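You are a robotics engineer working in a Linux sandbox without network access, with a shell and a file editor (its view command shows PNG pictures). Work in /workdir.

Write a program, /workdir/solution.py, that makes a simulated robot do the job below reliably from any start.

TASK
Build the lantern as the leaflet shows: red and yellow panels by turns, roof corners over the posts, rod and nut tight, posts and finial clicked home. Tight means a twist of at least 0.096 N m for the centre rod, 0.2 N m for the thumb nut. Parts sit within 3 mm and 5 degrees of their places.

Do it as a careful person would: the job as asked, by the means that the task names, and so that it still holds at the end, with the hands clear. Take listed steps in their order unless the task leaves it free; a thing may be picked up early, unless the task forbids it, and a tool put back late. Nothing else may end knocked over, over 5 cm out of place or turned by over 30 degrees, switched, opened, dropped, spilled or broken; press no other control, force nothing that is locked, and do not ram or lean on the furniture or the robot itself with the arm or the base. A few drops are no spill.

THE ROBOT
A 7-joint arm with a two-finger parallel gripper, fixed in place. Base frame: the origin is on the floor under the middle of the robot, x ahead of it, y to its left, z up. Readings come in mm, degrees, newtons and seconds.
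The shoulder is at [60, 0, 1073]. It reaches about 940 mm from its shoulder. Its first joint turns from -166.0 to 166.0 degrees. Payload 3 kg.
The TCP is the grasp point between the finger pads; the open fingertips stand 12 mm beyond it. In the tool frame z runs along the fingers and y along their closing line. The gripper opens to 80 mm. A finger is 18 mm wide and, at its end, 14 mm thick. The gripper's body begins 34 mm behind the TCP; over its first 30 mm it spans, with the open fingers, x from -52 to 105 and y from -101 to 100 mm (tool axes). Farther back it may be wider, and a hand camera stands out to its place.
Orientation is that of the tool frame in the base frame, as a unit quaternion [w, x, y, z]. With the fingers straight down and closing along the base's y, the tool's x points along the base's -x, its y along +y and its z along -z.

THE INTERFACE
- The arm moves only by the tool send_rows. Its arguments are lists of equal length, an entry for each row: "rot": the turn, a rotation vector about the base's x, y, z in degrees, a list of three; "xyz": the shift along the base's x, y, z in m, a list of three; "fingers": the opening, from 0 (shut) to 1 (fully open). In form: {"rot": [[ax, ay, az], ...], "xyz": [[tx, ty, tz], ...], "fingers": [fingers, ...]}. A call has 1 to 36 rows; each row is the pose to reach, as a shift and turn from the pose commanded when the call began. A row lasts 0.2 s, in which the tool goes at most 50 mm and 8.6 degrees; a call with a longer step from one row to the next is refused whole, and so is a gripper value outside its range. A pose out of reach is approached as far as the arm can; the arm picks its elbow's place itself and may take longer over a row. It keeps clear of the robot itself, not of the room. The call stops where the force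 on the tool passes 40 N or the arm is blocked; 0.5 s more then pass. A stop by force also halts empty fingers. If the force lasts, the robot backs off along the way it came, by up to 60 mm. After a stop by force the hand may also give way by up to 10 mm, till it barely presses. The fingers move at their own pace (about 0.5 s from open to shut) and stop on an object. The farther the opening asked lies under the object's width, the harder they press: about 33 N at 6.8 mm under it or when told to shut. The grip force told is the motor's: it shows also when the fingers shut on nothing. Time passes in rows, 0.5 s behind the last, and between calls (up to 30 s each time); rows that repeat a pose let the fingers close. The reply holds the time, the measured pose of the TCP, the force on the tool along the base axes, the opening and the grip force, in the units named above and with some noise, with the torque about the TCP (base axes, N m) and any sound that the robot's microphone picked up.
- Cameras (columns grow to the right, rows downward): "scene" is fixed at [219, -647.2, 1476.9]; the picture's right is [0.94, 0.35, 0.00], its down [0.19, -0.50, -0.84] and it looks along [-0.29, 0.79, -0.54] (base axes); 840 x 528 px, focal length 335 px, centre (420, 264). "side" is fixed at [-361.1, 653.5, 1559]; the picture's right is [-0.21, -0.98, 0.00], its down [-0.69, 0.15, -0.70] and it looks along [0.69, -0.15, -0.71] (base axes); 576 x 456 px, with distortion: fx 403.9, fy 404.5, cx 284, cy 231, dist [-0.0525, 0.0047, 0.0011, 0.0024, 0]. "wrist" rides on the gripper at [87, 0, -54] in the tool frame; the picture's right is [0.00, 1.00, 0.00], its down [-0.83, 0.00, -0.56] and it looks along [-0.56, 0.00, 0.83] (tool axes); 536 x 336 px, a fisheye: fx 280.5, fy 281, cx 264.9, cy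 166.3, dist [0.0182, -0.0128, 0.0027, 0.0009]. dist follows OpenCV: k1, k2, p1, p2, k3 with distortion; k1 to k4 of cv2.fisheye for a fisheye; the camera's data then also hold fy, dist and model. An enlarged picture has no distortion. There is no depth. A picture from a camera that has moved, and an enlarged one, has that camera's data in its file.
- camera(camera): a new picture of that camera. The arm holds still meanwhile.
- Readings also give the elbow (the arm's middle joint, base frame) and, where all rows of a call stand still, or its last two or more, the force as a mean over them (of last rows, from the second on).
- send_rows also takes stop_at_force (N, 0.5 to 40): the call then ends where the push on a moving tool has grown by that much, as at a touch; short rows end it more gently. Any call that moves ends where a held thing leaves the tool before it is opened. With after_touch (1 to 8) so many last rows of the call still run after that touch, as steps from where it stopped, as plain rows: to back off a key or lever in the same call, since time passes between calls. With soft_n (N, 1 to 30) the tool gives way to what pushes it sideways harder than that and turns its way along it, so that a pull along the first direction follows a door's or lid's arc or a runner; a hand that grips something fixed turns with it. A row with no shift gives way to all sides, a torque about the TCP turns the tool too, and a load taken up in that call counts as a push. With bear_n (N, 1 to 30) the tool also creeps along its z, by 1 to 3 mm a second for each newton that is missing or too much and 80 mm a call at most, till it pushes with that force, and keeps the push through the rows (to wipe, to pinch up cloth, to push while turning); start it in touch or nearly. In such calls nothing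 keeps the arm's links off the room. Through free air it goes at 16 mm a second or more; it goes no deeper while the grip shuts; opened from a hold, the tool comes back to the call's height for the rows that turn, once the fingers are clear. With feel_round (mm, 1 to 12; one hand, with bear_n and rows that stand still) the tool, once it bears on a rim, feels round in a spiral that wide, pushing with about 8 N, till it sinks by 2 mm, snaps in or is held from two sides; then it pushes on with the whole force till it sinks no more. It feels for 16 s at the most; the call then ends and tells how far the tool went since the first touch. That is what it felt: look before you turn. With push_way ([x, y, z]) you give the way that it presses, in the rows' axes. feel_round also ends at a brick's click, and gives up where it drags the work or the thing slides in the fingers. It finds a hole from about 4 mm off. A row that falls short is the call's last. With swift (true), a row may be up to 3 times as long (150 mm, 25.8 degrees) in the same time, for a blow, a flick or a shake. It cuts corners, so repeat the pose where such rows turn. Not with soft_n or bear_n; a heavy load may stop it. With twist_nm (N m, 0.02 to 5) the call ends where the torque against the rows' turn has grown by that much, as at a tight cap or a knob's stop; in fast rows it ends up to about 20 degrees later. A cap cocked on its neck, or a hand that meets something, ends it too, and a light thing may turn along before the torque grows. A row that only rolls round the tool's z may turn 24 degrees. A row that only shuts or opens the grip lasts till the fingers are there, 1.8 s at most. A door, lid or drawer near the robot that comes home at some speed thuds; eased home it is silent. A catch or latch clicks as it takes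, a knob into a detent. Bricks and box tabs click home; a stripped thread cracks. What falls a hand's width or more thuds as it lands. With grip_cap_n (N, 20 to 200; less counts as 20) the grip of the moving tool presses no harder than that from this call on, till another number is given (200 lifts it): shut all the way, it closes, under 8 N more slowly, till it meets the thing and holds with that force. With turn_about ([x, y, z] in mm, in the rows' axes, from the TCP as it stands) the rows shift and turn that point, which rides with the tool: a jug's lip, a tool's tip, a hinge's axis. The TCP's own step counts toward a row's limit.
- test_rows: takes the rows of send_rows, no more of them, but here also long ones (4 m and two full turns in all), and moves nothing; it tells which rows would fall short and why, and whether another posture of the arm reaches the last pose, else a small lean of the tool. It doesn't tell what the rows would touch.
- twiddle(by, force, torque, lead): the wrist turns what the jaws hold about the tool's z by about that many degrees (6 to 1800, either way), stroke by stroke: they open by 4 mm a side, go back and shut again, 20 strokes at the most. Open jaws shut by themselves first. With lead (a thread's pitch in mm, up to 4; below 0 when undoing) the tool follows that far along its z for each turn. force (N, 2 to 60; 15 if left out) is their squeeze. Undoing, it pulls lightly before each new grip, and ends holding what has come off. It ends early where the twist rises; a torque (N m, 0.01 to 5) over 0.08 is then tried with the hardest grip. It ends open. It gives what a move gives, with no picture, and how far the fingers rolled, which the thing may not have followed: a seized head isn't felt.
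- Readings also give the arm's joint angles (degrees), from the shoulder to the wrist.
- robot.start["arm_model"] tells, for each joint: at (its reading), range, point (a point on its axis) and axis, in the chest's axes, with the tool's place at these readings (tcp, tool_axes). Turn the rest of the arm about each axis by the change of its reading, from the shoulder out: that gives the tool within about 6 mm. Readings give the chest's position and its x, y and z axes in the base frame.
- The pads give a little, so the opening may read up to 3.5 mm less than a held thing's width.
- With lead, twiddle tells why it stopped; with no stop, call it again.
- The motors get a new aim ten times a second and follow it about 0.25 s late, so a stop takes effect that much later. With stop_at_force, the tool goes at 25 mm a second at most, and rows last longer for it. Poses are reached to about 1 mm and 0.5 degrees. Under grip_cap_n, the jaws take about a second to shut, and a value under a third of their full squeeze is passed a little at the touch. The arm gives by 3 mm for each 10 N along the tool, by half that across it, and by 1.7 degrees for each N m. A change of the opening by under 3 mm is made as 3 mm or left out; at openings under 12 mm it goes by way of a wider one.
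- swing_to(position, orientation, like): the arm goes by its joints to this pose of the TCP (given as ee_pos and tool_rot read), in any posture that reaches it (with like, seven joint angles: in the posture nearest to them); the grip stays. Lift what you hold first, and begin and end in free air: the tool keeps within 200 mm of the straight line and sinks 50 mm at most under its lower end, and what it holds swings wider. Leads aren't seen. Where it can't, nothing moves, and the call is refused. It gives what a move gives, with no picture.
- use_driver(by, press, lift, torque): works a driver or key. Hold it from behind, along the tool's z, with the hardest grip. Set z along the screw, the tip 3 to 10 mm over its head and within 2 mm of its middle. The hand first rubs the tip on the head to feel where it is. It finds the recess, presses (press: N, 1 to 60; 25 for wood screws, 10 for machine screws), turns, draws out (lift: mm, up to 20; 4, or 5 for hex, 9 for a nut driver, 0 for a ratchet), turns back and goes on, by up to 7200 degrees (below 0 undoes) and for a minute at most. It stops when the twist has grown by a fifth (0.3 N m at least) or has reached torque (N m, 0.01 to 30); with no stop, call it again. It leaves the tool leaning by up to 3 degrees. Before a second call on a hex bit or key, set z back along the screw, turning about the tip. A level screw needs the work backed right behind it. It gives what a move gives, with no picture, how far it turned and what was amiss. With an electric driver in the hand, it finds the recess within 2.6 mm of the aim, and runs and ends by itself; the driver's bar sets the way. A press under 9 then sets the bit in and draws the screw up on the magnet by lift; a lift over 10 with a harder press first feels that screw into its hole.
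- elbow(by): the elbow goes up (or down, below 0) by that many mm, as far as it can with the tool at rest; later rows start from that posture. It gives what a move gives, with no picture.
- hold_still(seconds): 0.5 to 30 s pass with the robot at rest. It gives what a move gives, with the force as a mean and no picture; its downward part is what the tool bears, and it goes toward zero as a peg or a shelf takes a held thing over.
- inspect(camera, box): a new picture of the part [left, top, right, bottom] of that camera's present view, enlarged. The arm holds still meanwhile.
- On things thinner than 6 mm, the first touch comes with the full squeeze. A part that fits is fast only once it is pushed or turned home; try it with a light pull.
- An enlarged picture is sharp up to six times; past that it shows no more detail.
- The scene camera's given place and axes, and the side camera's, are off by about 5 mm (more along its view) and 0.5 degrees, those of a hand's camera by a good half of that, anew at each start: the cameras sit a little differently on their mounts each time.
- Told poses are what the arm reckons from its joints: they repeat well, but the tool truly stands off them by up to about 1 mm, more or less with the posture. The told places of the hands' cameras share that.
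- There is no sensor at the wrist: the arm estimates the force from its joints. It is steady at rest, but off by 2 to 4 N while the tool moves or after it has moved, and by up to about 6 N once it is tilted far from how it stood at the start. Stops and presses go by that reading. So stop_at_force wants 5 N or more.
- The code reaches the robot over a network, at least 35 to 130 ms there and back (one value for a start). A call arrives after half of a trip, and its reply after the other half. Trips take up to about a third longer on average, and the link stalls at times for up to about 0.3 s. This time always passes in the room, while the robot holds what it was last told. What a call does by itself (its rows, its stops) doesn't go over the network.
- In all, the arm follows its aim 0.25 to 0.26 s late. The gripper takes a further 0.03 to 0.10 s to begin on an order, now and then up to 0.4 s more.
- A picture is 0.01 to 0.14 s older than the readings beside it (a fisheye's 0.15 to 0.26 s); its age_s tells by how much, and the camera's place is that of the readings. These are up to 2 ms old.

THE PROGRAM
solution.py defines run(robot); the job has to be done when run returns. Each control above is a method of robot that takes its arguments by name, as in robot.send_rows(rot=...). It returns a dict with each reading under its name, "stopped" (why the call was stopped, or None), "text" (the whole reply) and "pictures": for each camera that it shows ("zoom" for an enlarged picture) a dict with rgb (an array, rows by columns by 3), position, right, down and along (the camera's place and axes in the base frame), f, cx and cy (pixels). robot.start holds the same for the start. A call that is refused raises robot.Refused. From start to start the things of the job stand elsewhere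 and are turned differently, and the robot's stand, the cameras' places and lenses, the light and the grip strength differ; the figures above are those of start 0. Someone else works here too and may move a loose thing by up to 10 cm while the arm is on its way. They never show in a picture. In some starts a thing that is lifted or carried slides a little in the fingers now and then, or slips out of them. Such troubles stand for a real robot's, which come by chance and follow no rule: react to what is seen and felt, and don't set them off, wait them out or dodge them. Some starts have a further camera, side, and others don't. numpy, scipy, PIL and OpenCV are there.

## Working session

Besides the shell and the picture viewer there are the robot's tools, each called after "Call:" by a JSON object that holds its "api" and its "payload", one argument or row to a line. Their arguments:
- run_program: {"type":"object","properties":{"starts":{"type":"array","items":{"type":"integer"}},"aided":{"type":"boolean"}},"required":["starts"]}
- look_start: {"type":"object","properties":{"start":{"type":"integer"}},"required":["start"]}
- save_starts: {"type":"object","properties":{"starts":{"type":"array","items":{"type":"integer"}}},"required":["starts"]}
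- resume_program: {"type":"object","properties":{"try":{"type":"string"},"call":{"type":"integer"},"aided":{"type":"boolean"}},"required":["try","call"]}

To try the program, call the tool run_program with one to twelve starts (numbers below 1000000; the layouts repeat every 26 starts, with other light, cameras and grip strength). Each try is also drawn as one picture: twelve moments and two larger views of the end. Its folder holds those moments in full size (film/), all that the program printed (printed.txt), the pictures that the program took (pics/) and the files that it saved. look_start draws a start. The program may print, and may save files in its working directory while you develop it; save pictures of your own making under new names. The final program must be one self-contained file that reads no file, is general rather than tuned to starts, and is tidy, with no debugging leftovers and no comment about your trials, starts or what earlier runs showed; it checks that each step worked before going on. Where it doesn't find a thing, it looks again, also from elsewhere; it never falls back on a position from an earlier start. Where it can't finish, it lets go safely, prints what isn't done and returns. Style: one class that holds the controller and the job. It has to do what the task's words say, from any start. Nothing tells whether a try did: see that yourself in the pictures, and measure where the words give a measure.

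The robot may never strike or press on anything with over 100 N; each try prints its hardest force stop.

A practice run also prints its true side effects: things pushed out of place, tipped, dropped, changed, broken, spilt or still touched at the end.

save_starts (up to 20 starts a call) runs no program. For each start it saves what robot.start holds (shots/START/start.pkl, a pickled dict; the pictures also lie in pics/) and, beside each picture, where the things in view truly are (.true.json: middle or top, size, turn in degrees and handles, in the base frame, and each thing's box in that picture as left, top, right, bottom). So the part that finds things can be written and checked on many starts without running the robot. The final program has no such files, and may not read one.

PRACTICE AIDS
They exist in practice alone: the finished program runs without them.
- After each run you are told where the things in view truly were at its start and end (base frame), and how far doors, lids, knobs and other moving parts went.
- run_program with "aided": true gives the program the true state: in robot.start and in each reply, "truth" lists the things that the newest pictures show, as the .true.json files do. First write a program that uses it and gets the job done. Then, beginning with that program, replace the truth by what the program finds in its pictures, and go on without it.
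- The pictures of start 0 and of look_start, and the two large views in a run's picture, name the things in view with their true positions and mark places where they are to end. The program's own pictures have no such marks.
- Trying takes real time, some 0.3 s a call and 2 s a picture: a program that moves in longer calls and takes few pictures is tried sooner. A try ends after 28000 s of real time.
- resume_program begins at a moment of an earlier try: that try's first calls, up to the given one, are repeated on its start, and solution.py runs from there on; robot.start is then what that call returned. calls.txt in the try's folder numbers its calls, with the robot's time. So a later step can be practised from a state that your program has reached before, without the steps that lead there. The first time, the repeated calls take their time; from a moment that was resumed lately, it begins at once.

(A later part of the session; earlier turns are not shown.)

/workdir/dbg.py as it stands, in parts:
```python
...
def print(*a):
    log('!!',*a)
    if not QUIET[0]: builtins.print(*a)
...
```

Call:
{"api": "run_program", "payload": {
  "starts": [137,138,139,140,141,142,143,144]
}}

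```text
start 137: the program ran to its end; ended at 1527 s after 676 calls; force stops 0; side effects: none; picture: runs/063_start137/film.png
truly, at the start (base frame, mm): lantern base middle [509.0, 337.0, 763.0], turned 32.0 degrees; red panel middle [643.0, 250.0, 814.0], turned -136.0 degrees; yellow panel middle [747.0, 142.0, 814.0], turned -136.0 degrees; red panel middle [678.0, 214.0, 814.0], turned -136.0 degrees; yellow panel middle [782.0, 106.0, 814.0], turned -136.0 degrees; red panel middle [713.0, 178.0, 814.0], turned -136.0 degrees; yellow panel middle [816.0, 69.0, 814.0], turned -136.0 degrees; tube lamp middle [701.0, 34.0, 785.0], turned -46.0 degrees; spoked top frame middle [580.0, 99.0, 760.0], turned -46.0 degrees; lantern roof middle [260.0, 453.0, 772.0], turned -165.0 degrees; centre rod middle [186.0, 619.0, 848.0], turned 48.0 degrees; thumb nut middle [651.0, -54.0, 754.0], turned 44.0 degrees; roof finial middle [92.0, 522.0, 759.0], turned -143.0 degrees; corner post middle [236.0, 689.0, 820.0], turned 48.0 degrees; corner post middle [273.0, 655.0, 820.0], turned 48.0 degrees; corner post middle [310.0, 622.0, 820.0], turned 48.0 degrees
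truly, at the end (base frame, mm): lantern base middle [509.0, 337.0, 763.0], turned 32.0 degrees; red panel middle [540.0, 397.0, 822.0], turned 152.0 degrees; yellow panel middle [576.0, 339.0, 822.0], turned -88.0 degrees; red panel middle [545.0, 280.0, 822.0], turned -148.0 degrees; yellow panel middle [473.0, 395.0, 822.0], turned -147.0 degrees; red panel middle [441.0, 334.0, 822.0], turned -88.0 degrees; yellow panel middle [477.0, 278.0, 822.0], turned 152.0 degrees; tube lamp middle [509.0, 337.0, 811.0], turned -13.0 degrees; spoked top frame middle [509.0, 337.0, 896.0], turned -28.0 degrees; lantern roof middle [508.0, 337.0, 925.0], turned 153.0 degrees; centre rod middle [509.0, 337.0, 875.0], turned 112.0 degrees; thumb nut middle [509.0, 337.0, 955.0], turned 170.0 degrees; roof finial middle [509.0, 337.0, 981.0], turned -141.0 degrees; corner post middle [443.0, 296.0, 828.0], turned 17.0 degrees; corner post middle [512.0, 259.0, 828.0], turned 2.0 degrees; corner post middle [440.0, 374.0, 828.0], turned 47.0 degrees
The lantern is built.

start 138: the program ran to its end; ended at 1657 s after 719 calls; force stops 0; side effects: none; picture: runs/063_start138/film.png
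truly, at the start (base frame, mm): lantern base middle [493.0, 430.0, 763.0], turned -154.0 degrees; red panel middle [681.0, 366.0, 814.0], turned -137.0 degrees; yellow panel middle [783.0, 255.0, 814.0], turned -137.0 degrees; red panel middle [715.0, 329.0, 814.0], turned -137.0 degrees; yellow panel middle [817.0, 219.0, 814.0], turned -137.0 degrees; red panel middle [749.0, 292.0, 814.0], turned -137.0 degrees; yellow panel middle [851.0, 182.0, 814.0], turned -137.0 degrees; tube lamp middle [783.0, 148.0, 785.0], turned 109.0 degrees; spoked top frame middle [615.0, 217.0, 760.0], turned -47.0 degrees; lantern roof middle [271.0, 574.0, 772.0], turned -45.0 degrees; centre rod middle [207.0, 729.0, 848.0], turned 45.0 degrees; thumb nut middle [666.0, 26.0, 754.0], turned -153.0 degrees; roof finial middle [133.0, 655.0, 764.0], turned 45.0 degrees; corner post middle [259.0, 797.0, 820.0], turned 45.0 degrees; corner post middle [295.0, 762.0, 820.0], turned 45.0 degrees; corner post middle [331.0, 727.0, 820.0], turned 45.0 degrees
truly, at the end (base frame, mm): lantern base middle [493.0, 429.0, 763.0], turned -155.0 degrees; red panel middle [533.0, 487.0, 822.0], turned -35.0 degrees; yellow panel middle [560.0, 423.0, 822.0], turned -95.0 degrees; red panel middle [522.0, 369.0, 822.0], turned -155.0 degrees; yellow panel middle [464.0, 491.0, 822.0], turned -155.0 degrees; red panel middle [426.0, 435.0, 822.0], turned -94.0 degrees; yellow panel middle [454.0, 374.0, 822.0], turned -35.0 degrees; tube lamp middle [494.0, 430.0, 811.0], turned 149.0 degrees; spoked top frame middle [493.0, 430.0, 896.0], turned -35.0 degrees; lantern roof middle [494.0, 429.0, 925.0], turned -94.0 degrees; centre rod middle [493.0, 429.0, 875.0], turned 120.0 degrees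; thumb nut middle [493.0, 429.0, 955.0], turned -27.0 degrees; roof finial middle [493.0, 429.0, 981.0], turned 11.0 degrees; corner post middle [423.0, 396.0, 828.0], turned 10.0 degrees; corner post middle [487.0, 352.0, 828.0], turned 10.0 degrees; corner post middle [429.0, 474.0, 828.0], turned 55.0 degrees
Trying again, as the nut does not get down to its thread.
The lantern is built.

start 139: the program ran to its end; ended at 1774 s after 747 calls; force stops 0; side effects: none; picture: runs/063_start139/film.png
truly, at the start (base frame, mm): lantern base middle [567.0, 461.0, 763.0], turned -133.0 degrees; red panel middle [719.0, 325.0, 814.0], turned -132.0 degrees; yellow panel middle [831.0, 225.0, 814.0], turned -132.0 degrees; red panel middle [756.0, 292.0, 814.0], turned -132.0 degrees; yellow panel middle [868.0, 192.0, 814.0], turned -132.0 degrees; red panel middle [793.0, 259.0, 814.0], turned -132.0 degrees; yellow panel middle [905.0, 159.0, 814.0], turned -132.0 degrees; tube lamp middle [807.0, 118.0, 785.0], turned -124.0 degrees; spoked top frame middle [667.0, 170.0, 760.0], turned -42.0 degrees; lantern roof middle [304.0, 530.0, 772.0], turned -45.0 degrees; centre rod middle [241.0, 686.0, 848.0], turned 45.0 degrees; thumb nut middle [717.0, 28.0, 754.0], turned -177.0 degrees; roof finial middle [166.0, 612.0, 764.0], turned 45.0 degrees; corner post middle [294.0, 753.0, 820.0], turned 45.0 degrees; corner post middle [329.0, 718.0, 820.0], turned 45.0 degrees; corner post middle [364.0, 682.0, 820.0], turned 45.0 degrees
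truly, at the end (base frame, mm): lantern base middle [567.0, 461.0, 763.0], turned -133.0 degrees; red panel middle [582.0, 527.0, 822.0], turned 167.0 degrees; yellow panel middle [632.0, 480.0, 822.0], turned -73.0 degrees; red panel middle [616.0, 415.0, 822.0], turned -133.0 degrees; yellow panel middle [517.0, 507.0, 822.0], turned -133.0 degrees; red panel middle [503.0, 441.0, 822.0], turned -73.0 degrees; yellow panel middle [552.0, 395.0, 822.0], turned 167.0 degrees; tube lamp middle [566.0, 461.0, 811.0], turned -137.0 degrees; spoked top frame middle [567.0, 461.0, 896.0], turned -14.0 degrees; lantern roof middle [567.0, 461.0, 925.0], turned -70.0 degrees; centre rod middle [567.0, 461.0, 875.0], turned 122.0 degrees; thumb nut middle [567.0, 461.0, 955.0], turned -55.0 degrees; roof finial middle [567.0, 461.0, 981.0], turned 5.0 degrees; corner post middle [514.0, 404.0, 828.0], turned 17.0 degrees; corner post middle [491.0, 479.0, 828.0], turned -13.0 degrees; corner post middle [590.0, 386.0, 828.0], turned 17.0 degrees
Trying again, as the yellow panel does not come to rest on its seat.
Trying again, as the roof has turned with the nut.
The lantern is built.

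start 140: the program ran to its end; ended at 1926 s after 763 calls; force stops 0; side effects: none; picture: runs/063_start140/film.png
truly, at the start (base frame, mm): lantern base middle [385.0, 477.0, 763.0], turned -117.0 degrees; red panel middle [533.0, 358.0, 814.0], turned -132.0 degrees; yellow panel middle [644.0, 256.0, 814.0], turned -132.0 degrees; red panel middle [570.0, 324.0, 814.0], turned -132.0 degrees; yellow panel middle [681.0, 223.0, 814.0], turned -132.0 degrees; red panel middle [607.0, 290.0, 814.0], turned -132.0 degrees; yellow panel middle [718.0, 189.0, 814.0], turned -132.0 degrees; tube lamp middle [595.0, 121.0, 785.0], turned 46.0 degrees; spoked top frame middle [480.0, 203.0, 760.0], turned -42.0 degrees; lantern roof middle [127.0, 546.0, 772.0], turned 134.0 degrees; centre rod middle [64.0, 721.0, 848.0], turned 45.0 degrees; thumb nut middle [512.0, 55.0, 754.0], turned -128.0 degrees; roof finial middle [-10.0, 647.0, 764.0], turned 45.0 degrees; corner post middle [117.0, 788.0, 820.0], turned 45.0 degrees; corner post middle [152.0, 753.0, 820.0], turned 45.0 degrees; corner post middle [188.0, 718.0, 820.0], turned 45.0 degrees
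truly, at the end (base frame, mm): lantern base middle [385.0, 477.0, 763.0], turned -118.0 degrees; red panel middle [442.0, 513.0, 822.0], turned -58.0 degrees; yellow panel middle [382.0, 545.0, 822.0], turned -178.0 degrees; red panel middle [326.0, 510.0, 822.0], turned -118.0 degrees; yellow panel middle [444.0, 446.0, 822.0], turned -118.0 degrees; red panel middle [387.0, 410.0, 822.0], turned -178.0 degrees; yellow panel middle [328.0, 442.0, 822.0], turned -58.0 degrees; tube lamp middle [385.0, 478.0, 811.0], turned 107.0 degrees; spoked top frame middle [385.0, 477.0, 896.0], turned -58.0 degrees; lantern roof middle [385.0, 477.0, 925.0], turned 122.0 degrees; centre rod middle [385.0, 477.0, 875.0], turned 128.0 degrees; thumb nut middle [385.0, 477.0, 955.0], turned -5.0 degrees; roof finial middle [385.0, 477.0, 981.0], turned 1.0 degrees; corner post middle [348.0, 409.0, 828.0], turned 15.0 degrees; corner post middle [307.0, 475.0, 828.0], turned -15.0 degrees; corner post middle [426.0, 411.0, 828.0], turned 15.0 degrees
Trying again, as the roof has turned with the nut.
Trying again, as the roof has turned with the nut.
The lantern is built.

start 141: the program ran to its end; ended at 1718 s after 765 calls; force stops 0; side effects: none; picture: runs/063_start141/film.png
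truly, at the start (base frame, mm): lantern base middle [549.0, 421.0, 763.0], turned 148.0 degrees; red panel middle [707.0, 313.0, 814.0], turned -133.0 degrees; yellow panel middle [817.0, 212.0, 814.0], turned -133.0 degrees; red panel middle [744.0, 279.0, 814.0], turned -133.0 degrees; yellow panel middle [854.0, 178.0, 814.0], turned -133.0 degrees; red panel middle [781.0, 245.0, 814.0], turned -133.0 degrees; yellow panel middle [891.0, 144.0, 814.0], turned -133.0 degrees; tube lamp middle [795.0, 76.0, 785.0], turned -43.0 degrees; spoked top frame middle [653.0, 158.0, 760.0], turned -43.0 degrees; lantern roof middle [300.0, 532.0, 772.0], turned -45.0 degrees; centre rod middle [236.0, 687.0, 848.0], turned 45.0 degrees; thumb nut middle [759.0, 43.0, 754.0], turned 136.0 degrees; roof finial middle [119.0, 554.0, 756.0], turned -146.0 degrees; corner post middle [289.0, 755.0, 820.0], turned 45.0 degrees; corner post middle [324.0, 720.0, 820.0], turned 45.0 degrees; corner post middle [360.0, 685.0, 820.0], turned 45.0 degrees
truly, at the end (base frame, mm): lantern base middle [549.0, 422.0, 763.0], turned 148.0 degrees; red panel middle [585.0, 478.0, 822.0], turned -33.0 degrees; yellow panel middle [616.0, 418.0, 822.0], turned -92.0 degrees; red panel middle [579.0, 362.0, 822.0], turned -152.0 degrees; yellow panel middle [518.0, 479.0, 822.0], turned -152.0 degrees; red panel middle [481.0, 424.0, 822.0], turned -93.0 degrees; yellow panel middle [513.0, 364.0, 822.0], turned -32.0 degrees; tube lamp middle [547.0, 422.0, 811.0], turned -14.0 degrees; spoked top frame middle [549.0, 422.0, 896.0], turned 27.0 degrees; lantern roof middle [549.0, 422.0, 925.0], turned -90.0 degrees; centre rod middle [549.0, 422.0, 875.0], turned 124.0 degrees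; thumb nut middle [549.0, 422.0, 955.0], turned -116.0 degrees; roof finial middle [549.0, 422.0, 981.0], turned 37.0 degrees; corner post middle [479.0, 385.0, 828.0], turned 12.0 degrees; corner post middle [545.0, 344.0, 828.0], turned 12.0 degrees; corner post middle [483.0, 463.0, 828.0], turned 57.0 degrees
Trying again, as the finial slipped out of the fingers.
The lantern is built.

start 142: the program ran to its end; ended at 1761 s after 832 calls; force stops 0; side effects: none; picture: runs/063_start142/film.png
truly, at the start (base frame, mm): lantern base middle [453.0, 454.0, 763.0], turned 47.0 degrees; red panel middle [640.0, 392.0, 814.0], turned -135.0 degrees; yellow panel middle [746.0, 286.0, 814.0], turned -135.0 degrees; red panel middle [675.0, 357.0, 814.0], turned -135.0 degrees; yellow panel middle [781.0, 251.0, 814.0], turned -135.0 degrees; red panel middle [711.0, 322.0, 814.0], turned -135.0 degrees; yellow panel middle [817.0, 216.0, 814.0], turned -135.0 degrees; tube lamp middle [747.0, 177.0, 785.0], turned -5.0 degrees; spoked top frame middle [580.0, 240.0, 760.0], turned -45.0 degrees; lantern roof middle [242.0, 598.0, 772.0], turned -116.0 degrees; centre rod middle [185.0, 778.0, 848.0], turned 45.0 degrees; thumb nut middle [677.0, 153.0, 754.0], turned 57.0 degrees; roof finial middle [111.0, 704.0, 764.0], turned 45.0 degrees; corner post middle [238.0, 846.0, 820.0], turned 45.0 degrees; corner post middle [274.0, 811.0, 820.0], turned 45.0 degrees; corner post middle [309.0, 775.0, 820.0], turned 45.0 degrees
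truly, at the end (base frame, mm): lantern base middle [454.0, 451.0, 763.0], turned 46.0 degrees; red panel middle [519.0, 470.0, 822.0], turned -74.0 degrees; yellow panel middle [469.0, 517.0, 822.0], turned 166.0 degrees; red panel middle [405.0, 498.0, 822.0], turned -134.0 degrees; yellow panel middle [502.0, 404.0, 822.0], turned -134.0 degrees; red panel middle [438.0, 385.0, 822.0], turned 166.0 degrees; yellow panel middle [389.0, 432.0, 822.0], turned -74.0 degrees; tube lamp middle [453.0, 450.0, 811.0], turned 11.0 degrees; spoked top frame middle [454.0, 450.0, 896.0], turned -74.0 degrees; lantern roof middle [454.0, 450.0, 925.0], turned -134.0 degrees; centre rod middle [454.0, 451.0, 875.0], turned 107.0 degrees; thumb nut middle [454.0, 451.0, 955.0], turned 159.0 degrees; roof finial middle [454.0, 451.0, 981.0], turned 17.0 degrees; corner post middle [399.0, 395.0, 828.0], turned 16.0 degrees; corner post middle [475.0, 376.0, 828.0], turned 16.0 degrees; corner post middle [378.0, 470.0, 828.0], turned 1.0 degrees
Trying again, as the lamp does not come to rest on its seat.
Trying again, as the finial does not go in.
The lantern is built.

start 143: the program ran to its end; ended at 1446 s after 628 calls; force stops 0; side effects: none; picture: runs/063_start143/film.png
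truly, at the start (base frame, mm): lantern base middle [355.0, 526.0, 763.0], turned -45.0 degrees; red panel middle [543.0, 438.0, 814.0], turned -141.0 degrees; yellow panel middle [637.0, 321.0, 814.0], turned -141.0 degrees; red panel middle [575.0, 399.0, 814.0], turned -141.0 degrees; yellow panel middle [669.0, 282.0, 814.0], turned -141.0 degrees; red panel middle [606.0, 360.0, 814.0], turned -141.0 degrees; yellow panel middle [700.0, 243.0, 814.0], turned -141.0 degrees; tube lamp middle [611.0, 215.0, 785.0], turned 45.0 degrees; spoked top frame middle [467.0, 293.0, 760.0], turned -51.0 degrees; lantern roof middle [127.0, 636.0, 772.0], turned -45.0 degrees; centre rod middle [64.0, 792.0, 848.0], turned 45.0 degrees; thumb nut middle [510.0, 161.0, 754.0], turned -60.0 degrees; roof finial middle [-10.0, 718.0, 764.0], turned 45.0 degrees; corner post middle [117.0, 859.0, 820.0], turned 45.0 degrees; corner post middle [152.0, 824.0, 820.0], turned 45.0 degrees; corner post middle [188.0, 788.0, 820.0], turned 45.0 degrees
truly, at the end (base frame, mm): lantern base middle [355.0, 526.0, 763.0], turned -44.0 degrees; red panel middle [289.0, 542.0, 822.0], turned -105.0 degrees; yellow panel middle [336.0, 591.0, 822.0], turned -164.0 degrees; red panel middle [402.0, 574.0, 822.0], turned -44.0 degrees; yellow panel middle [420.0, 508.0, 822.0], turned -105.0 degrees; red panel middle [373.0, 461.0, 822.0], turned -164.0 degrees; yellow panel middle [308.0, 477.0, 822.0], turned -44.0 degrees; tube lamp middle [356.0, 526.0, 811.0], turned 58.0 degrees; spoked top frame middle [355.0, 526.0, 896.0], turned -45.0 degrees; lantern roof middle [355.0, 525.0, 925.0], turned -105.0 degrees; centre rod middle [355.0, 526.0, 875.0], turned 120.0 degrees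; thumb nut middle [355.0, 526.0, 955.0], turned 40.0 degrees; roof finial middle [355.0, 526.0, 981.0], turned 0.0 degrees; corner post middle [335.0, 450.0, 828.0], turned 30.0 degrees; corner post middle [280.0, 505.0, 828.0], turned 12.0 degrees; corner post middle [410.0, 471.0, 828.0], turned 13.0 degrees
The lantern is built.

start 144: the program ran to its end; ended at 1412 s after 638 calls; force stops 0; side effects: none; picture: runs/063_start144/film.png
truly, at the start (base frame, mm): lantern base middle [473.0, 372.0, 763.0], turned -139.0 degrees; red panel middle [591.0, 271.0, 814.0], turned -134.0 degrees; yellow panel middle [699.0, 167.0, 814.0], turned -134.0 degrees; red panel middle [627.0, 237.0, 814.0], turned -134.0 degrees; yellow panel middle [735.0, 133.0, 814.0], turned -134.0 degrees; red panel middle [663.0, 202.0, 814.0], turned -134.0 degrees; yellow panel middle [771.0, 98.0, 814.0], turned -134.0 degrees; tube lamp middle [673.0, 32.0, 785.0], turned -44.0 degrees; spoked top frame middle [534.0, 118.0, 760.0], turned -44.0 degrees; lantern roof middle [198.0, 495.0, 772.0], turned -45.0 degrees; centre rod middle [134.0, 651.0, 848.0], turned 45.0 degrees; thumb nut middle [632.0, -32.0, 754.0], turned -132.0 degrees; roof finial middle [31.0, 543.0, 759.0], turned -70.0 degrees; corner post middle [188.0, 718.0, 820.0], turned 45.0 degrees; corner post middle [223.0, 682.0, 820.0], turned 45.0 degrees; corner post middle [258.0, 647.0, 820.0], turned 45.0 degrees
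truly, at the end (base frame, mm): lantern base middle [473.0, 372.0, 763.0], turned -139.0 degrees; red panel middle [540.0, 386.0, 822.0], turned -79.0 degrees; yellow panel middle [496.0, 436.0, 822.0], turned 161.0 degrees; red panel middle [429.0, 423.0, 822.0], turned -139.0 degrees; yellow panel middle [518.0, 321.0, 822.0], turned -139.0 degrees; red panel middle [451.0, 308.0, 822.0], turned 161.0 degrees; yellow panel middle [407.0, 359.0, 822.0], turned -79.0 degrees; tube lamp middle [473.0, 372.0, 811.0], turned -17.0 degrees; spoked top frame middle [474.0, 372.0, 896.0], turned -19.0 degrees; lantern roof middle [474.0, 372.0, 925.0], turned -79.0 degrees; centre rod middle [473.0, 372.0, 875.0], turned 101.0 degrees; thumb nut middle [473.0, 372.0, 955.0], turned -4.0 degrees; roof finial middle [473.0, 372.0, 981.0], turned -149.0 degrees; corner post middle [415.0, 321.0, 828.0], turned -6.0 degrees; corner post middle [488.0, 295.0, 828.0], turned 10.0 degrees; corner post middle [400.0, 397.0, 828.0], turned -4.0 degrees
The lantern is built.
```

```bash
cd /workdir && cmp solution.py cand_063.py && cmp solution.py runs/063_start144/solution.py && cp solution.py good_063.py && rm -rf src_063 && cp -r src src_063 && echo same; ls -d runs/06[3-9]*
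```

```text
same
runs/063_start137
runs/063_start138
runs/063_start139
runs/063_start140
runs/063_start141
runs/063_start142
runs/063_start143
runs/063_start144
```

View /workdir/runs/063_start142/film.png

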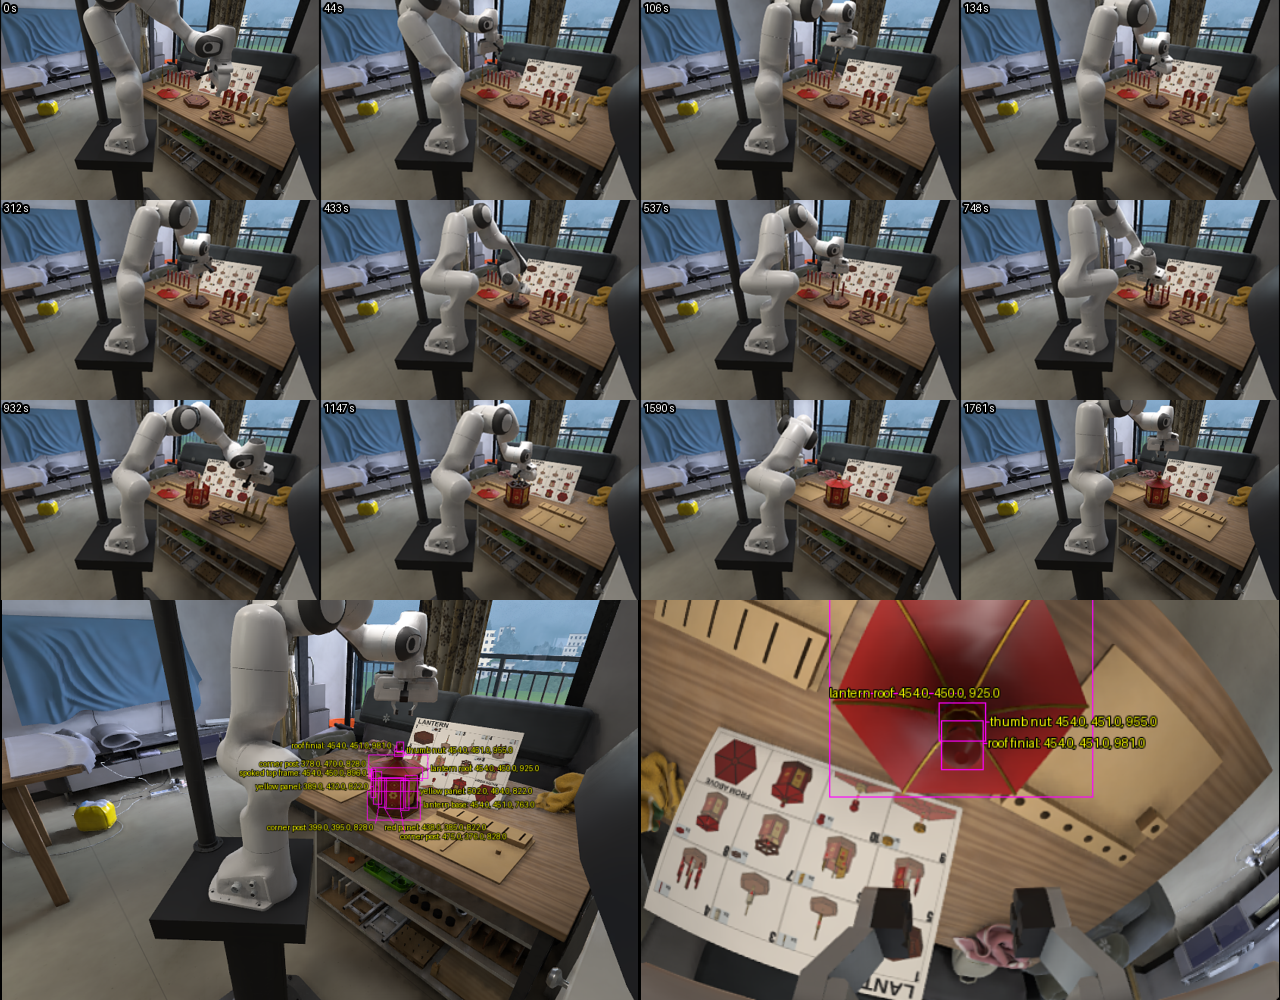

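Call:
{"api": "run_program", "payload": {
  "starts": [145,146,147,148]
}}

```text
start 145: the program ran to its end; ended at 1298 s after 489 calls; force stops 0; side effects: none; picture: runs/064_start145/film.png
truly, at the start (base frame, mm): lantern base middle [426.0, 506.0, 763.0], turned -104.0 degrees; red panel middle [565.0, 384.0, 814.0], turned -124.0 degrees; yellow panel middle [690.0, 300.0, 814.0], turned -124.0 degrees; red panel middle [607.0, 356.0, 814.0], turned -124.0 degrees; yellow panel middle [731.0, 272.0, 814.0], turned -124.0 degrees; red panel middle [648.0, 328.0, 814.0], turned -124.0 degrees; yellow panel middle [772.0, 244.0, 814.0], turned -124.0 degrees; tube lamp middle [674.0, 197.0, 785.0], turned 36.0 degrees; spoked top frame middle [535.0, 223.0, 760.0], turned -34.0 degrees; lantern roof middle [163.0, 601.0, 772.0], turned -45.0 degrees; centre rod middle [99.0, 757.0, 848.0], turned 45.0 degrees; thumb nut middle [638.0, 144.0, 754.0], turned -69.0 degrees; roof finial middle [25.0, 682.0, 764.0], turned 45.0 degrees; corner post middle [152.0, 824.0, 820.0], turned 45.0 degrees; corner post middle [187.0, 788.0, 820.0], turned 45.0 degrees; corner post middle [223.0, 753.0, 820.0], turned 45.0 degrees
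truly, at the end (base frame, mm): lantern base middle [426.0, 506.0, 763.0], turned -104.0 degrees; red panel middle [476.0, 556.0, 822.0], turned -44.0 degrees; yellow panel middle [408.0, 573.0, 822.0], turned -164.0 degrees; red panel middle [361.0, 522.0, 822.0], turned -104.0 degrees; yellow panel middle [467.0, 515.0, 831.0], turned -127.0 degrees; red panel middle [445.0, 441.0, 822.0], turned -164.0 degrees; yellow panel middle [772.0, 244.0, 814.0], turned -124.0 degrees; tube lamp middle [425.0, 506.0, 812.0], turned 59.0 degrees; spoked top frame middle [535.0, 223.0, 760.0], turned -34.0 degrees; lantern roof middle [163.0, 601.0, 772.0], turned -45.0 degrees; centre rod middle [426.0, 506.0, 874.0], turned 125.0 degrees; thumb nut middle [638.0, 144.0, 754.0], turned -69.0 degrees; roof finial middle [25.0, 682.0, 764.0], turned 45.0 degrees; corner post middle [407.0, 430.0, 828.0], turned 13.0 degrees; corner post middle [351.0, 485.0, 828.0], turned 14.0 degrees; corner post middle [482.0, 452.0, 828.0], turned 28.0 degrees
Trying again, as the yellow panel slipped out of the fingers.
Trying again, as the arm finds no way to take the yellow panel.
Trying again, as the arm finds no way to take the yellow panel.
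Trying again, as the arm finds no way to take the yellow panel.
Trying again, as the arm finds no way to take the yellow panel.
Trying again, as the arm finds no way to take the yellow panel.
Trying again, as the arm finds no way to take the yellow panel.
Trying again, as the arm finds no way to take the yellow panel.
Stopped, as the yellow panel could not be fitted. Not fitted: yellow panel, yellow panel, frame, roof, nut, finial.

start 146: the program ran to its end; ended at 1826 s after 806 calls; force stops 0; side effects: none; picture: runs/064_start146/film.png
truly, at the start (base frame, mm): lantern base middle [517.0, 425.0, 763.0], turned -39.0 degrees; red panel middle [675.0, 357.0, 814.0], turned -135.0 degrees; yellow panel middle [781.0, 251.0, 814.0], turned -135.0 degrees; red panel middle [711.0, 322.0, 814.0], turned -135.0 degrees; yellow panel middle [817.0, 215.0, 814.0], turned -135.0 degrees; red panel middle [746.0, 286.0, 814.0], turned -135.0 degrees; yellow panel middle [852.0, 180.0, 814.0], turned -135.0 degrees; tube lamp middle [788.0, 145.0, 785.0], turned -148.0 degrees; spoked top frame middle [615.0, 205.0, 760.0], turned -45.0 degrees; lantern roof middle [294.0, 563.0, 772.0], turned -48.0 degrees; centre rod middle [209.0, 727.0, 848.0], turned 46.0 degrees; thumb nut middle [719.0, 76.0, 754.0], turned -65.0 degrees; roof finial middle [102.0, 617.0, 759.0], turned 63.0 degrees; corner post middle [261.0, 795.0, 820.0], turned 46.0 degrees; corner post middle [297.0, 760.0, 820.0], turned 46.0 degrees; corner post middle [333.0, 725.0, 820.0], turned 46.0 degrees
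truly, at the end (base frame, mm): lantern base middle [517.0, 425.0, 763.0], turned -39.0 degrees; red panel middle [560.0, 478.0, 822.0], turned -39.0 degrees; yellow panel middle [584.0, 414.0, 822.0], turned -99.0 degrees; red panel middle [542.0, 363.0, 822.0], turned -159.0 degrees; yellow panel middle [492.0, 488.0, 822.0], turned -159.0 degrees; red panel middle [451.0, 436.0, 822.0], turned -99.0 degrees; yellow panel middle [475.0, 373.0, 822.0], turned -39.0 degrees; tube lamp middle [516.0, 425.0, 811.0], turned -157.0 degrees; spoked top frame middle [517.0, 425.0, 896.0], turned 20.0 degrees; lantern roof middle [517.0, 426.0, 925.0], turned -101.0 degrees; centre rod middle [517.0, 425.0, 875.0], turned 118.0 degrees; thumb nut middle [517.0, 425.0, 955.0], turned 55.0 degrees; roof finial middle [517.0, 425.0, 981.0], turned -139.0 degrees; corner post middle [444.0, 398.0, 828.0], turned 6.0 degrees; corner post middle [505.0, 348.0, 828.0], turned 6.0 degrees; corner post middle [457.0, 475.0, 828.0], turned 52.0 degrees
Trying again, as the roof has turned with the nut.
Trying again, as the finial does not go in.
The lantern is built.

start 147: the program ran to its end; ended at 1616 s after 674 calls; force stops 0; side effects: none; picture: runs/064_start147/film.png
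truly, at the start (base frame, mm): lantern base middle [413.0, 491.0, 763.0], turned 29.0 degrees; red panel middle [569.0, 392.0, 814.0], turned -135.0 degrees; yellow panel middle [675.0, 286.0, 814.0], turned -135.0 degrees; red panel middle [605.0, 357.0, 814.0], turned -135.0 degrees; yellow panel middle [711.0, 251.0, 814.0], turned -135.0 degrees; red panel middle [640.0, 322.0, 814.0], turned -135.0 degrees; yellow panel middle [746.0, 216.0, 814.0], turned -135.0 degrees; tube lamp middle [663.0, 192.0, 785.0], turned 132.0 degrees; spoked top frame middle [509.0, 240.0, 760.0], turned -45.0 degrees; lantern roof middle [165.0, 604.0, 772.0], turned -46.0 degrees; centre rod middle [106.0, 761.0, 848.0], turned 44.0 degrees; thumb nut middle [583.0, 88.0, 754.0], turned 45.0 degrees; roof finial middle [15.0, 676.0, 759.0], turned 155.0 degrees; corner post middle [160.0, 827.0, 820.0], turned 44.0 degrees; corner post middle [195.0, 791.0, 820.0], turned 44.0 degrees; corner post middle [229.0, 755.0, 820.0], turned 44.0 degrees
truly, at the end (base frame, mm): lantern base middle [412.0, 491.0, 763.0], turned 28.0 degrees; red panel middle [448.0, 549.0, 822.0], turned -31.0 degrees; yellow panel middle [480.0, 490.0, 822.0], turned -92.0 degrees; red panel middle [445.0, 432.0, 822.0], turned -151.0 degrees; yellow panel middle [380.0, 551.0, 822.0], turned -151.0 degrees; red panel middle [348.0, 493.0, 822.0], turned -92.0 degrees; yellow panel middle [377.0, 434.0, 822.0], turned -31.0 degrees; tube lamp middle [411.0, 491.0, 811.0], turned 177.0 degrees; spoked top frame middle [412.0, 491.0, 896.0], turned -32.0 degrees; lantern roof middle [412.0, 492.0, 925.0], turned -92.0 degrees; centre rod middle [412.0, 491.0, 875.0], turned 121.0 degrees; thumb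 nut middle [412.0, 491.0, 955.0], turned 169.0 degrees; roof finial middle [412.0, 491.0, 981.0], turned 127.0 degrees; corner post middle [344.0, 454.0, 828.0], turned -4.0 degrees; corner post middle [410.0, 414.0, 828.0], turned 11.0 degrees; corner post middle [346.0, 532.0, 828.0], turned 26.0 degrees
Trying again, as the lamp does not come to rest on its seat.
The lantern is built.

start 148: the program ran to its end; ended at 1890 s after 787 calls; force stops 0; side effects: none; picture: runs/064_start148/film.png
truly, at the start (base frame, mm): lantern base middle [483.0, 450.0, 763.0], turned 133.0 degrees; red panel middle [587.0, 274.0, 814.0], turned -134.0 degrees; yellow panel middle [694.0, 169.0, 814.0], turned -134.0 degrees; red panel middle [623.0, 239.0, 814.0], turned -134.0 degrees; yellow panel middle [730.0, 134.0, 814.0], turned -134.0 degrees; red panel middle [658.0, 204.0, 814.0], turned -134.0 degrees; yellow panel middle [766.0, 99.0, 814.0], turned -134.0 degrees; tube lamp middle [688.0, 69.0, 785.0], turned 163.0 degrees; spoked top frame middle [528.0, 122.0, 760.0], turned -44.0 degrees; lantern roof middle [199.0, 482.0, 772.0], turned 36.0 degrees; centre rod middle [134.0, 651.0, 848.0], turned 45.0 degrees; thumb nut middle [577.0, -11.0, 754.0], turned -44.0 degrees; roof finial middle [60.0, 576.0, 764.0], turned 45.0 degrees; corner post middle [187.0, 718.0, 820.0], turned 45.0 degrees; corner post middle [223.0, 682.0, 820.0], turned 45.0 degrees; corner post middle [258.0, 647.0, 820.0], turned 45.0 degrees
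truly, at the end (base frame, mm): lantern base middle [483.0, 450.0, 763.0], turned 132.0 degrees; red panel middle [534.0, 495.0, 822.0], turned -48.0 degrees; yellow panel middle [469.0, 516.0, 822.0], turned -168.0 degrees; red panel middle [419.0, 471.0, 822.0], turned -108.0 degrees; yellow panel middle [548.0, 429.0, 822.0], turned -108.0 degrees; red panel middle [498.0, 384.0, 822.0], turned -168.0 degrees; yellow panel middle [434.0, 404.0, 822.0], turned -48.0 degrees; tube lamp middle [484.0, 450.0, 811.0], turned -176.0 degrees; spoked top frame middle [484.0, 450.0, 896.0], turned 13.0 degrees; lantern roof middle [483.0, 450.0, 925.0], turned 13.0 degrees; centre rod middle [483.0, 450.0, 875.0], turned 113.0 degrees; thumb nut middle [483.0, 450.0, 955.0], turned 93.0 degrees; roof finial middle [483.0, 450.0, 981.0], turned 14.0 degrees; corner post middle [460.0, 375.0, 828.0], turned -4.0 degrees; corner post middle [407.0, 433.0, 828.0], turned 12.0 degrees; corner post middle [536.0, 392.0, 828.0], turned 42.0 degrees
Trying again, as the rod slipped out of the fingers.
Trying again, as the post slipped out of the fingers.
Trying again, as the frame slipped out of the fingers.
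The lantern is built.
```

View /workdir/runs/064_start145/film.png

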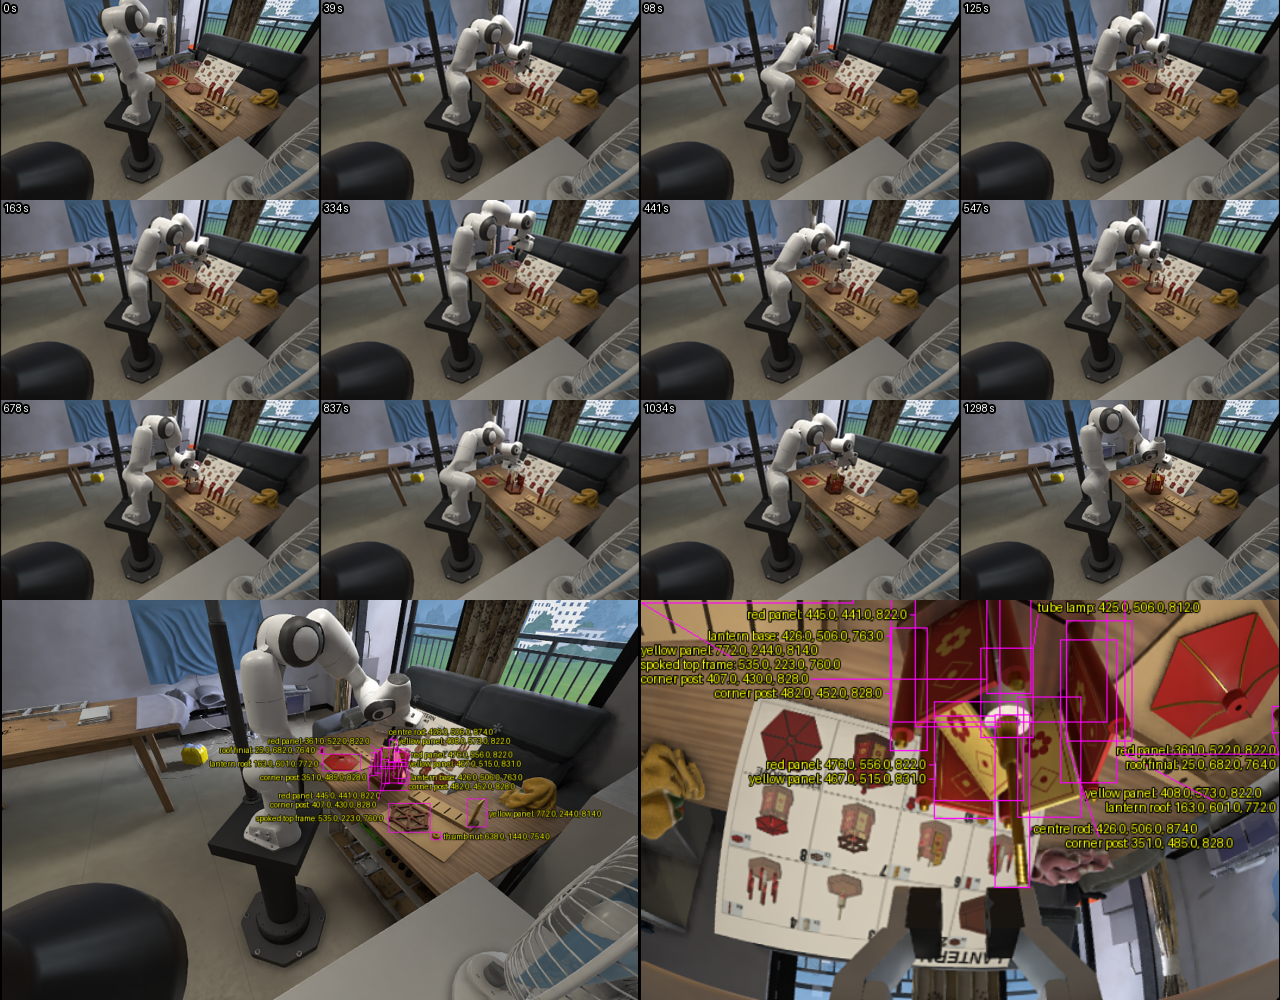

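```bash
cd /workdir && cmp solution.py runs/064_start148/solution.py && echo "solution.py is the tried file" && grep -n -i "open(\|imwrite\|pickle\|truth\|debug\|np.save\|np.load" solution.py; grep -c "^class " solution.py; python3 - <<'E'
import numpy as np
R={137:((509,337,32),153,[(540,397),(576,339),(545,280),(473,395),(441,334),(477,278)]),
138:((493,429,-155),-94,[(533,487),(560,423),(522,369),(464,491),(426,435),(454,374)]),
139:((567,461,-133),-70,[(582,527),(632,480),(616,415),(517,507),(503,441),(552,395)]),
140:((385,477,-118),122,[(442,513),(382,545),(326,510),(444,446),(387,410),(328,442)]),
141:((549,422,148),-90,[(585,478),(616,418),(579,362),(518,479),(481,424),(513,364)]),
142:((454,451,46),-134,[(519,470),(469,517),(405,498),(502,404),(438,385),(389,432)]),
143:((355,526,-44),-105,[(289,542),(336,591),(402,574),(420,508),(373,461),(308,477)]),
144:((473,372,-139),-79,[(540,386),(496,436),(429,423),(518,321),(451,308),(407,359)]),
146:((517,425,-39),-101,[(560,478),(584,414),(542,363),(492,488),(451,436),(475,373)]),
147:((412,491,28),-92,[(448,549),(480,490),(445,432),(380,551),(348,493),(377,434)]),
148:((483,450,132),13,[(534,495),(469,516),(419,471),(548,429),(498,384),(434,404)])}
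for k,((x,y,a),roof,P) in R.items():
    t=np.radians(a+30+60*np.arange(6)); S=np.c_[x+67.55*np.cos(t),y+67.55*np.sin(t)]
    print(k,'worst panel %.1f mm'%max(np.linalg.norm(S-p,axis=1).min() for p in P),'roof',(roof-a+30)%60-30)
E
```

```text
solution.py is the tried file
1
137 worst panel 0.8 mm roof 1
138 worst panel 2.9 mm roof 1
139 worst panel 0.9 mm roof 3
140 worst panel 1.4 mm roof 0
141 worst panel 2.7 mm roof 2
142 worst panel 1.4 mm roof 0
143 worst panel 1.7 mm roof -1
144 worst panel 1.3 mm roof 0
146 worst panel 1.3 mm roof -2
147 worst panel 3.5 mm roof 0
148 worst panel 1.4 mm roof 1
```

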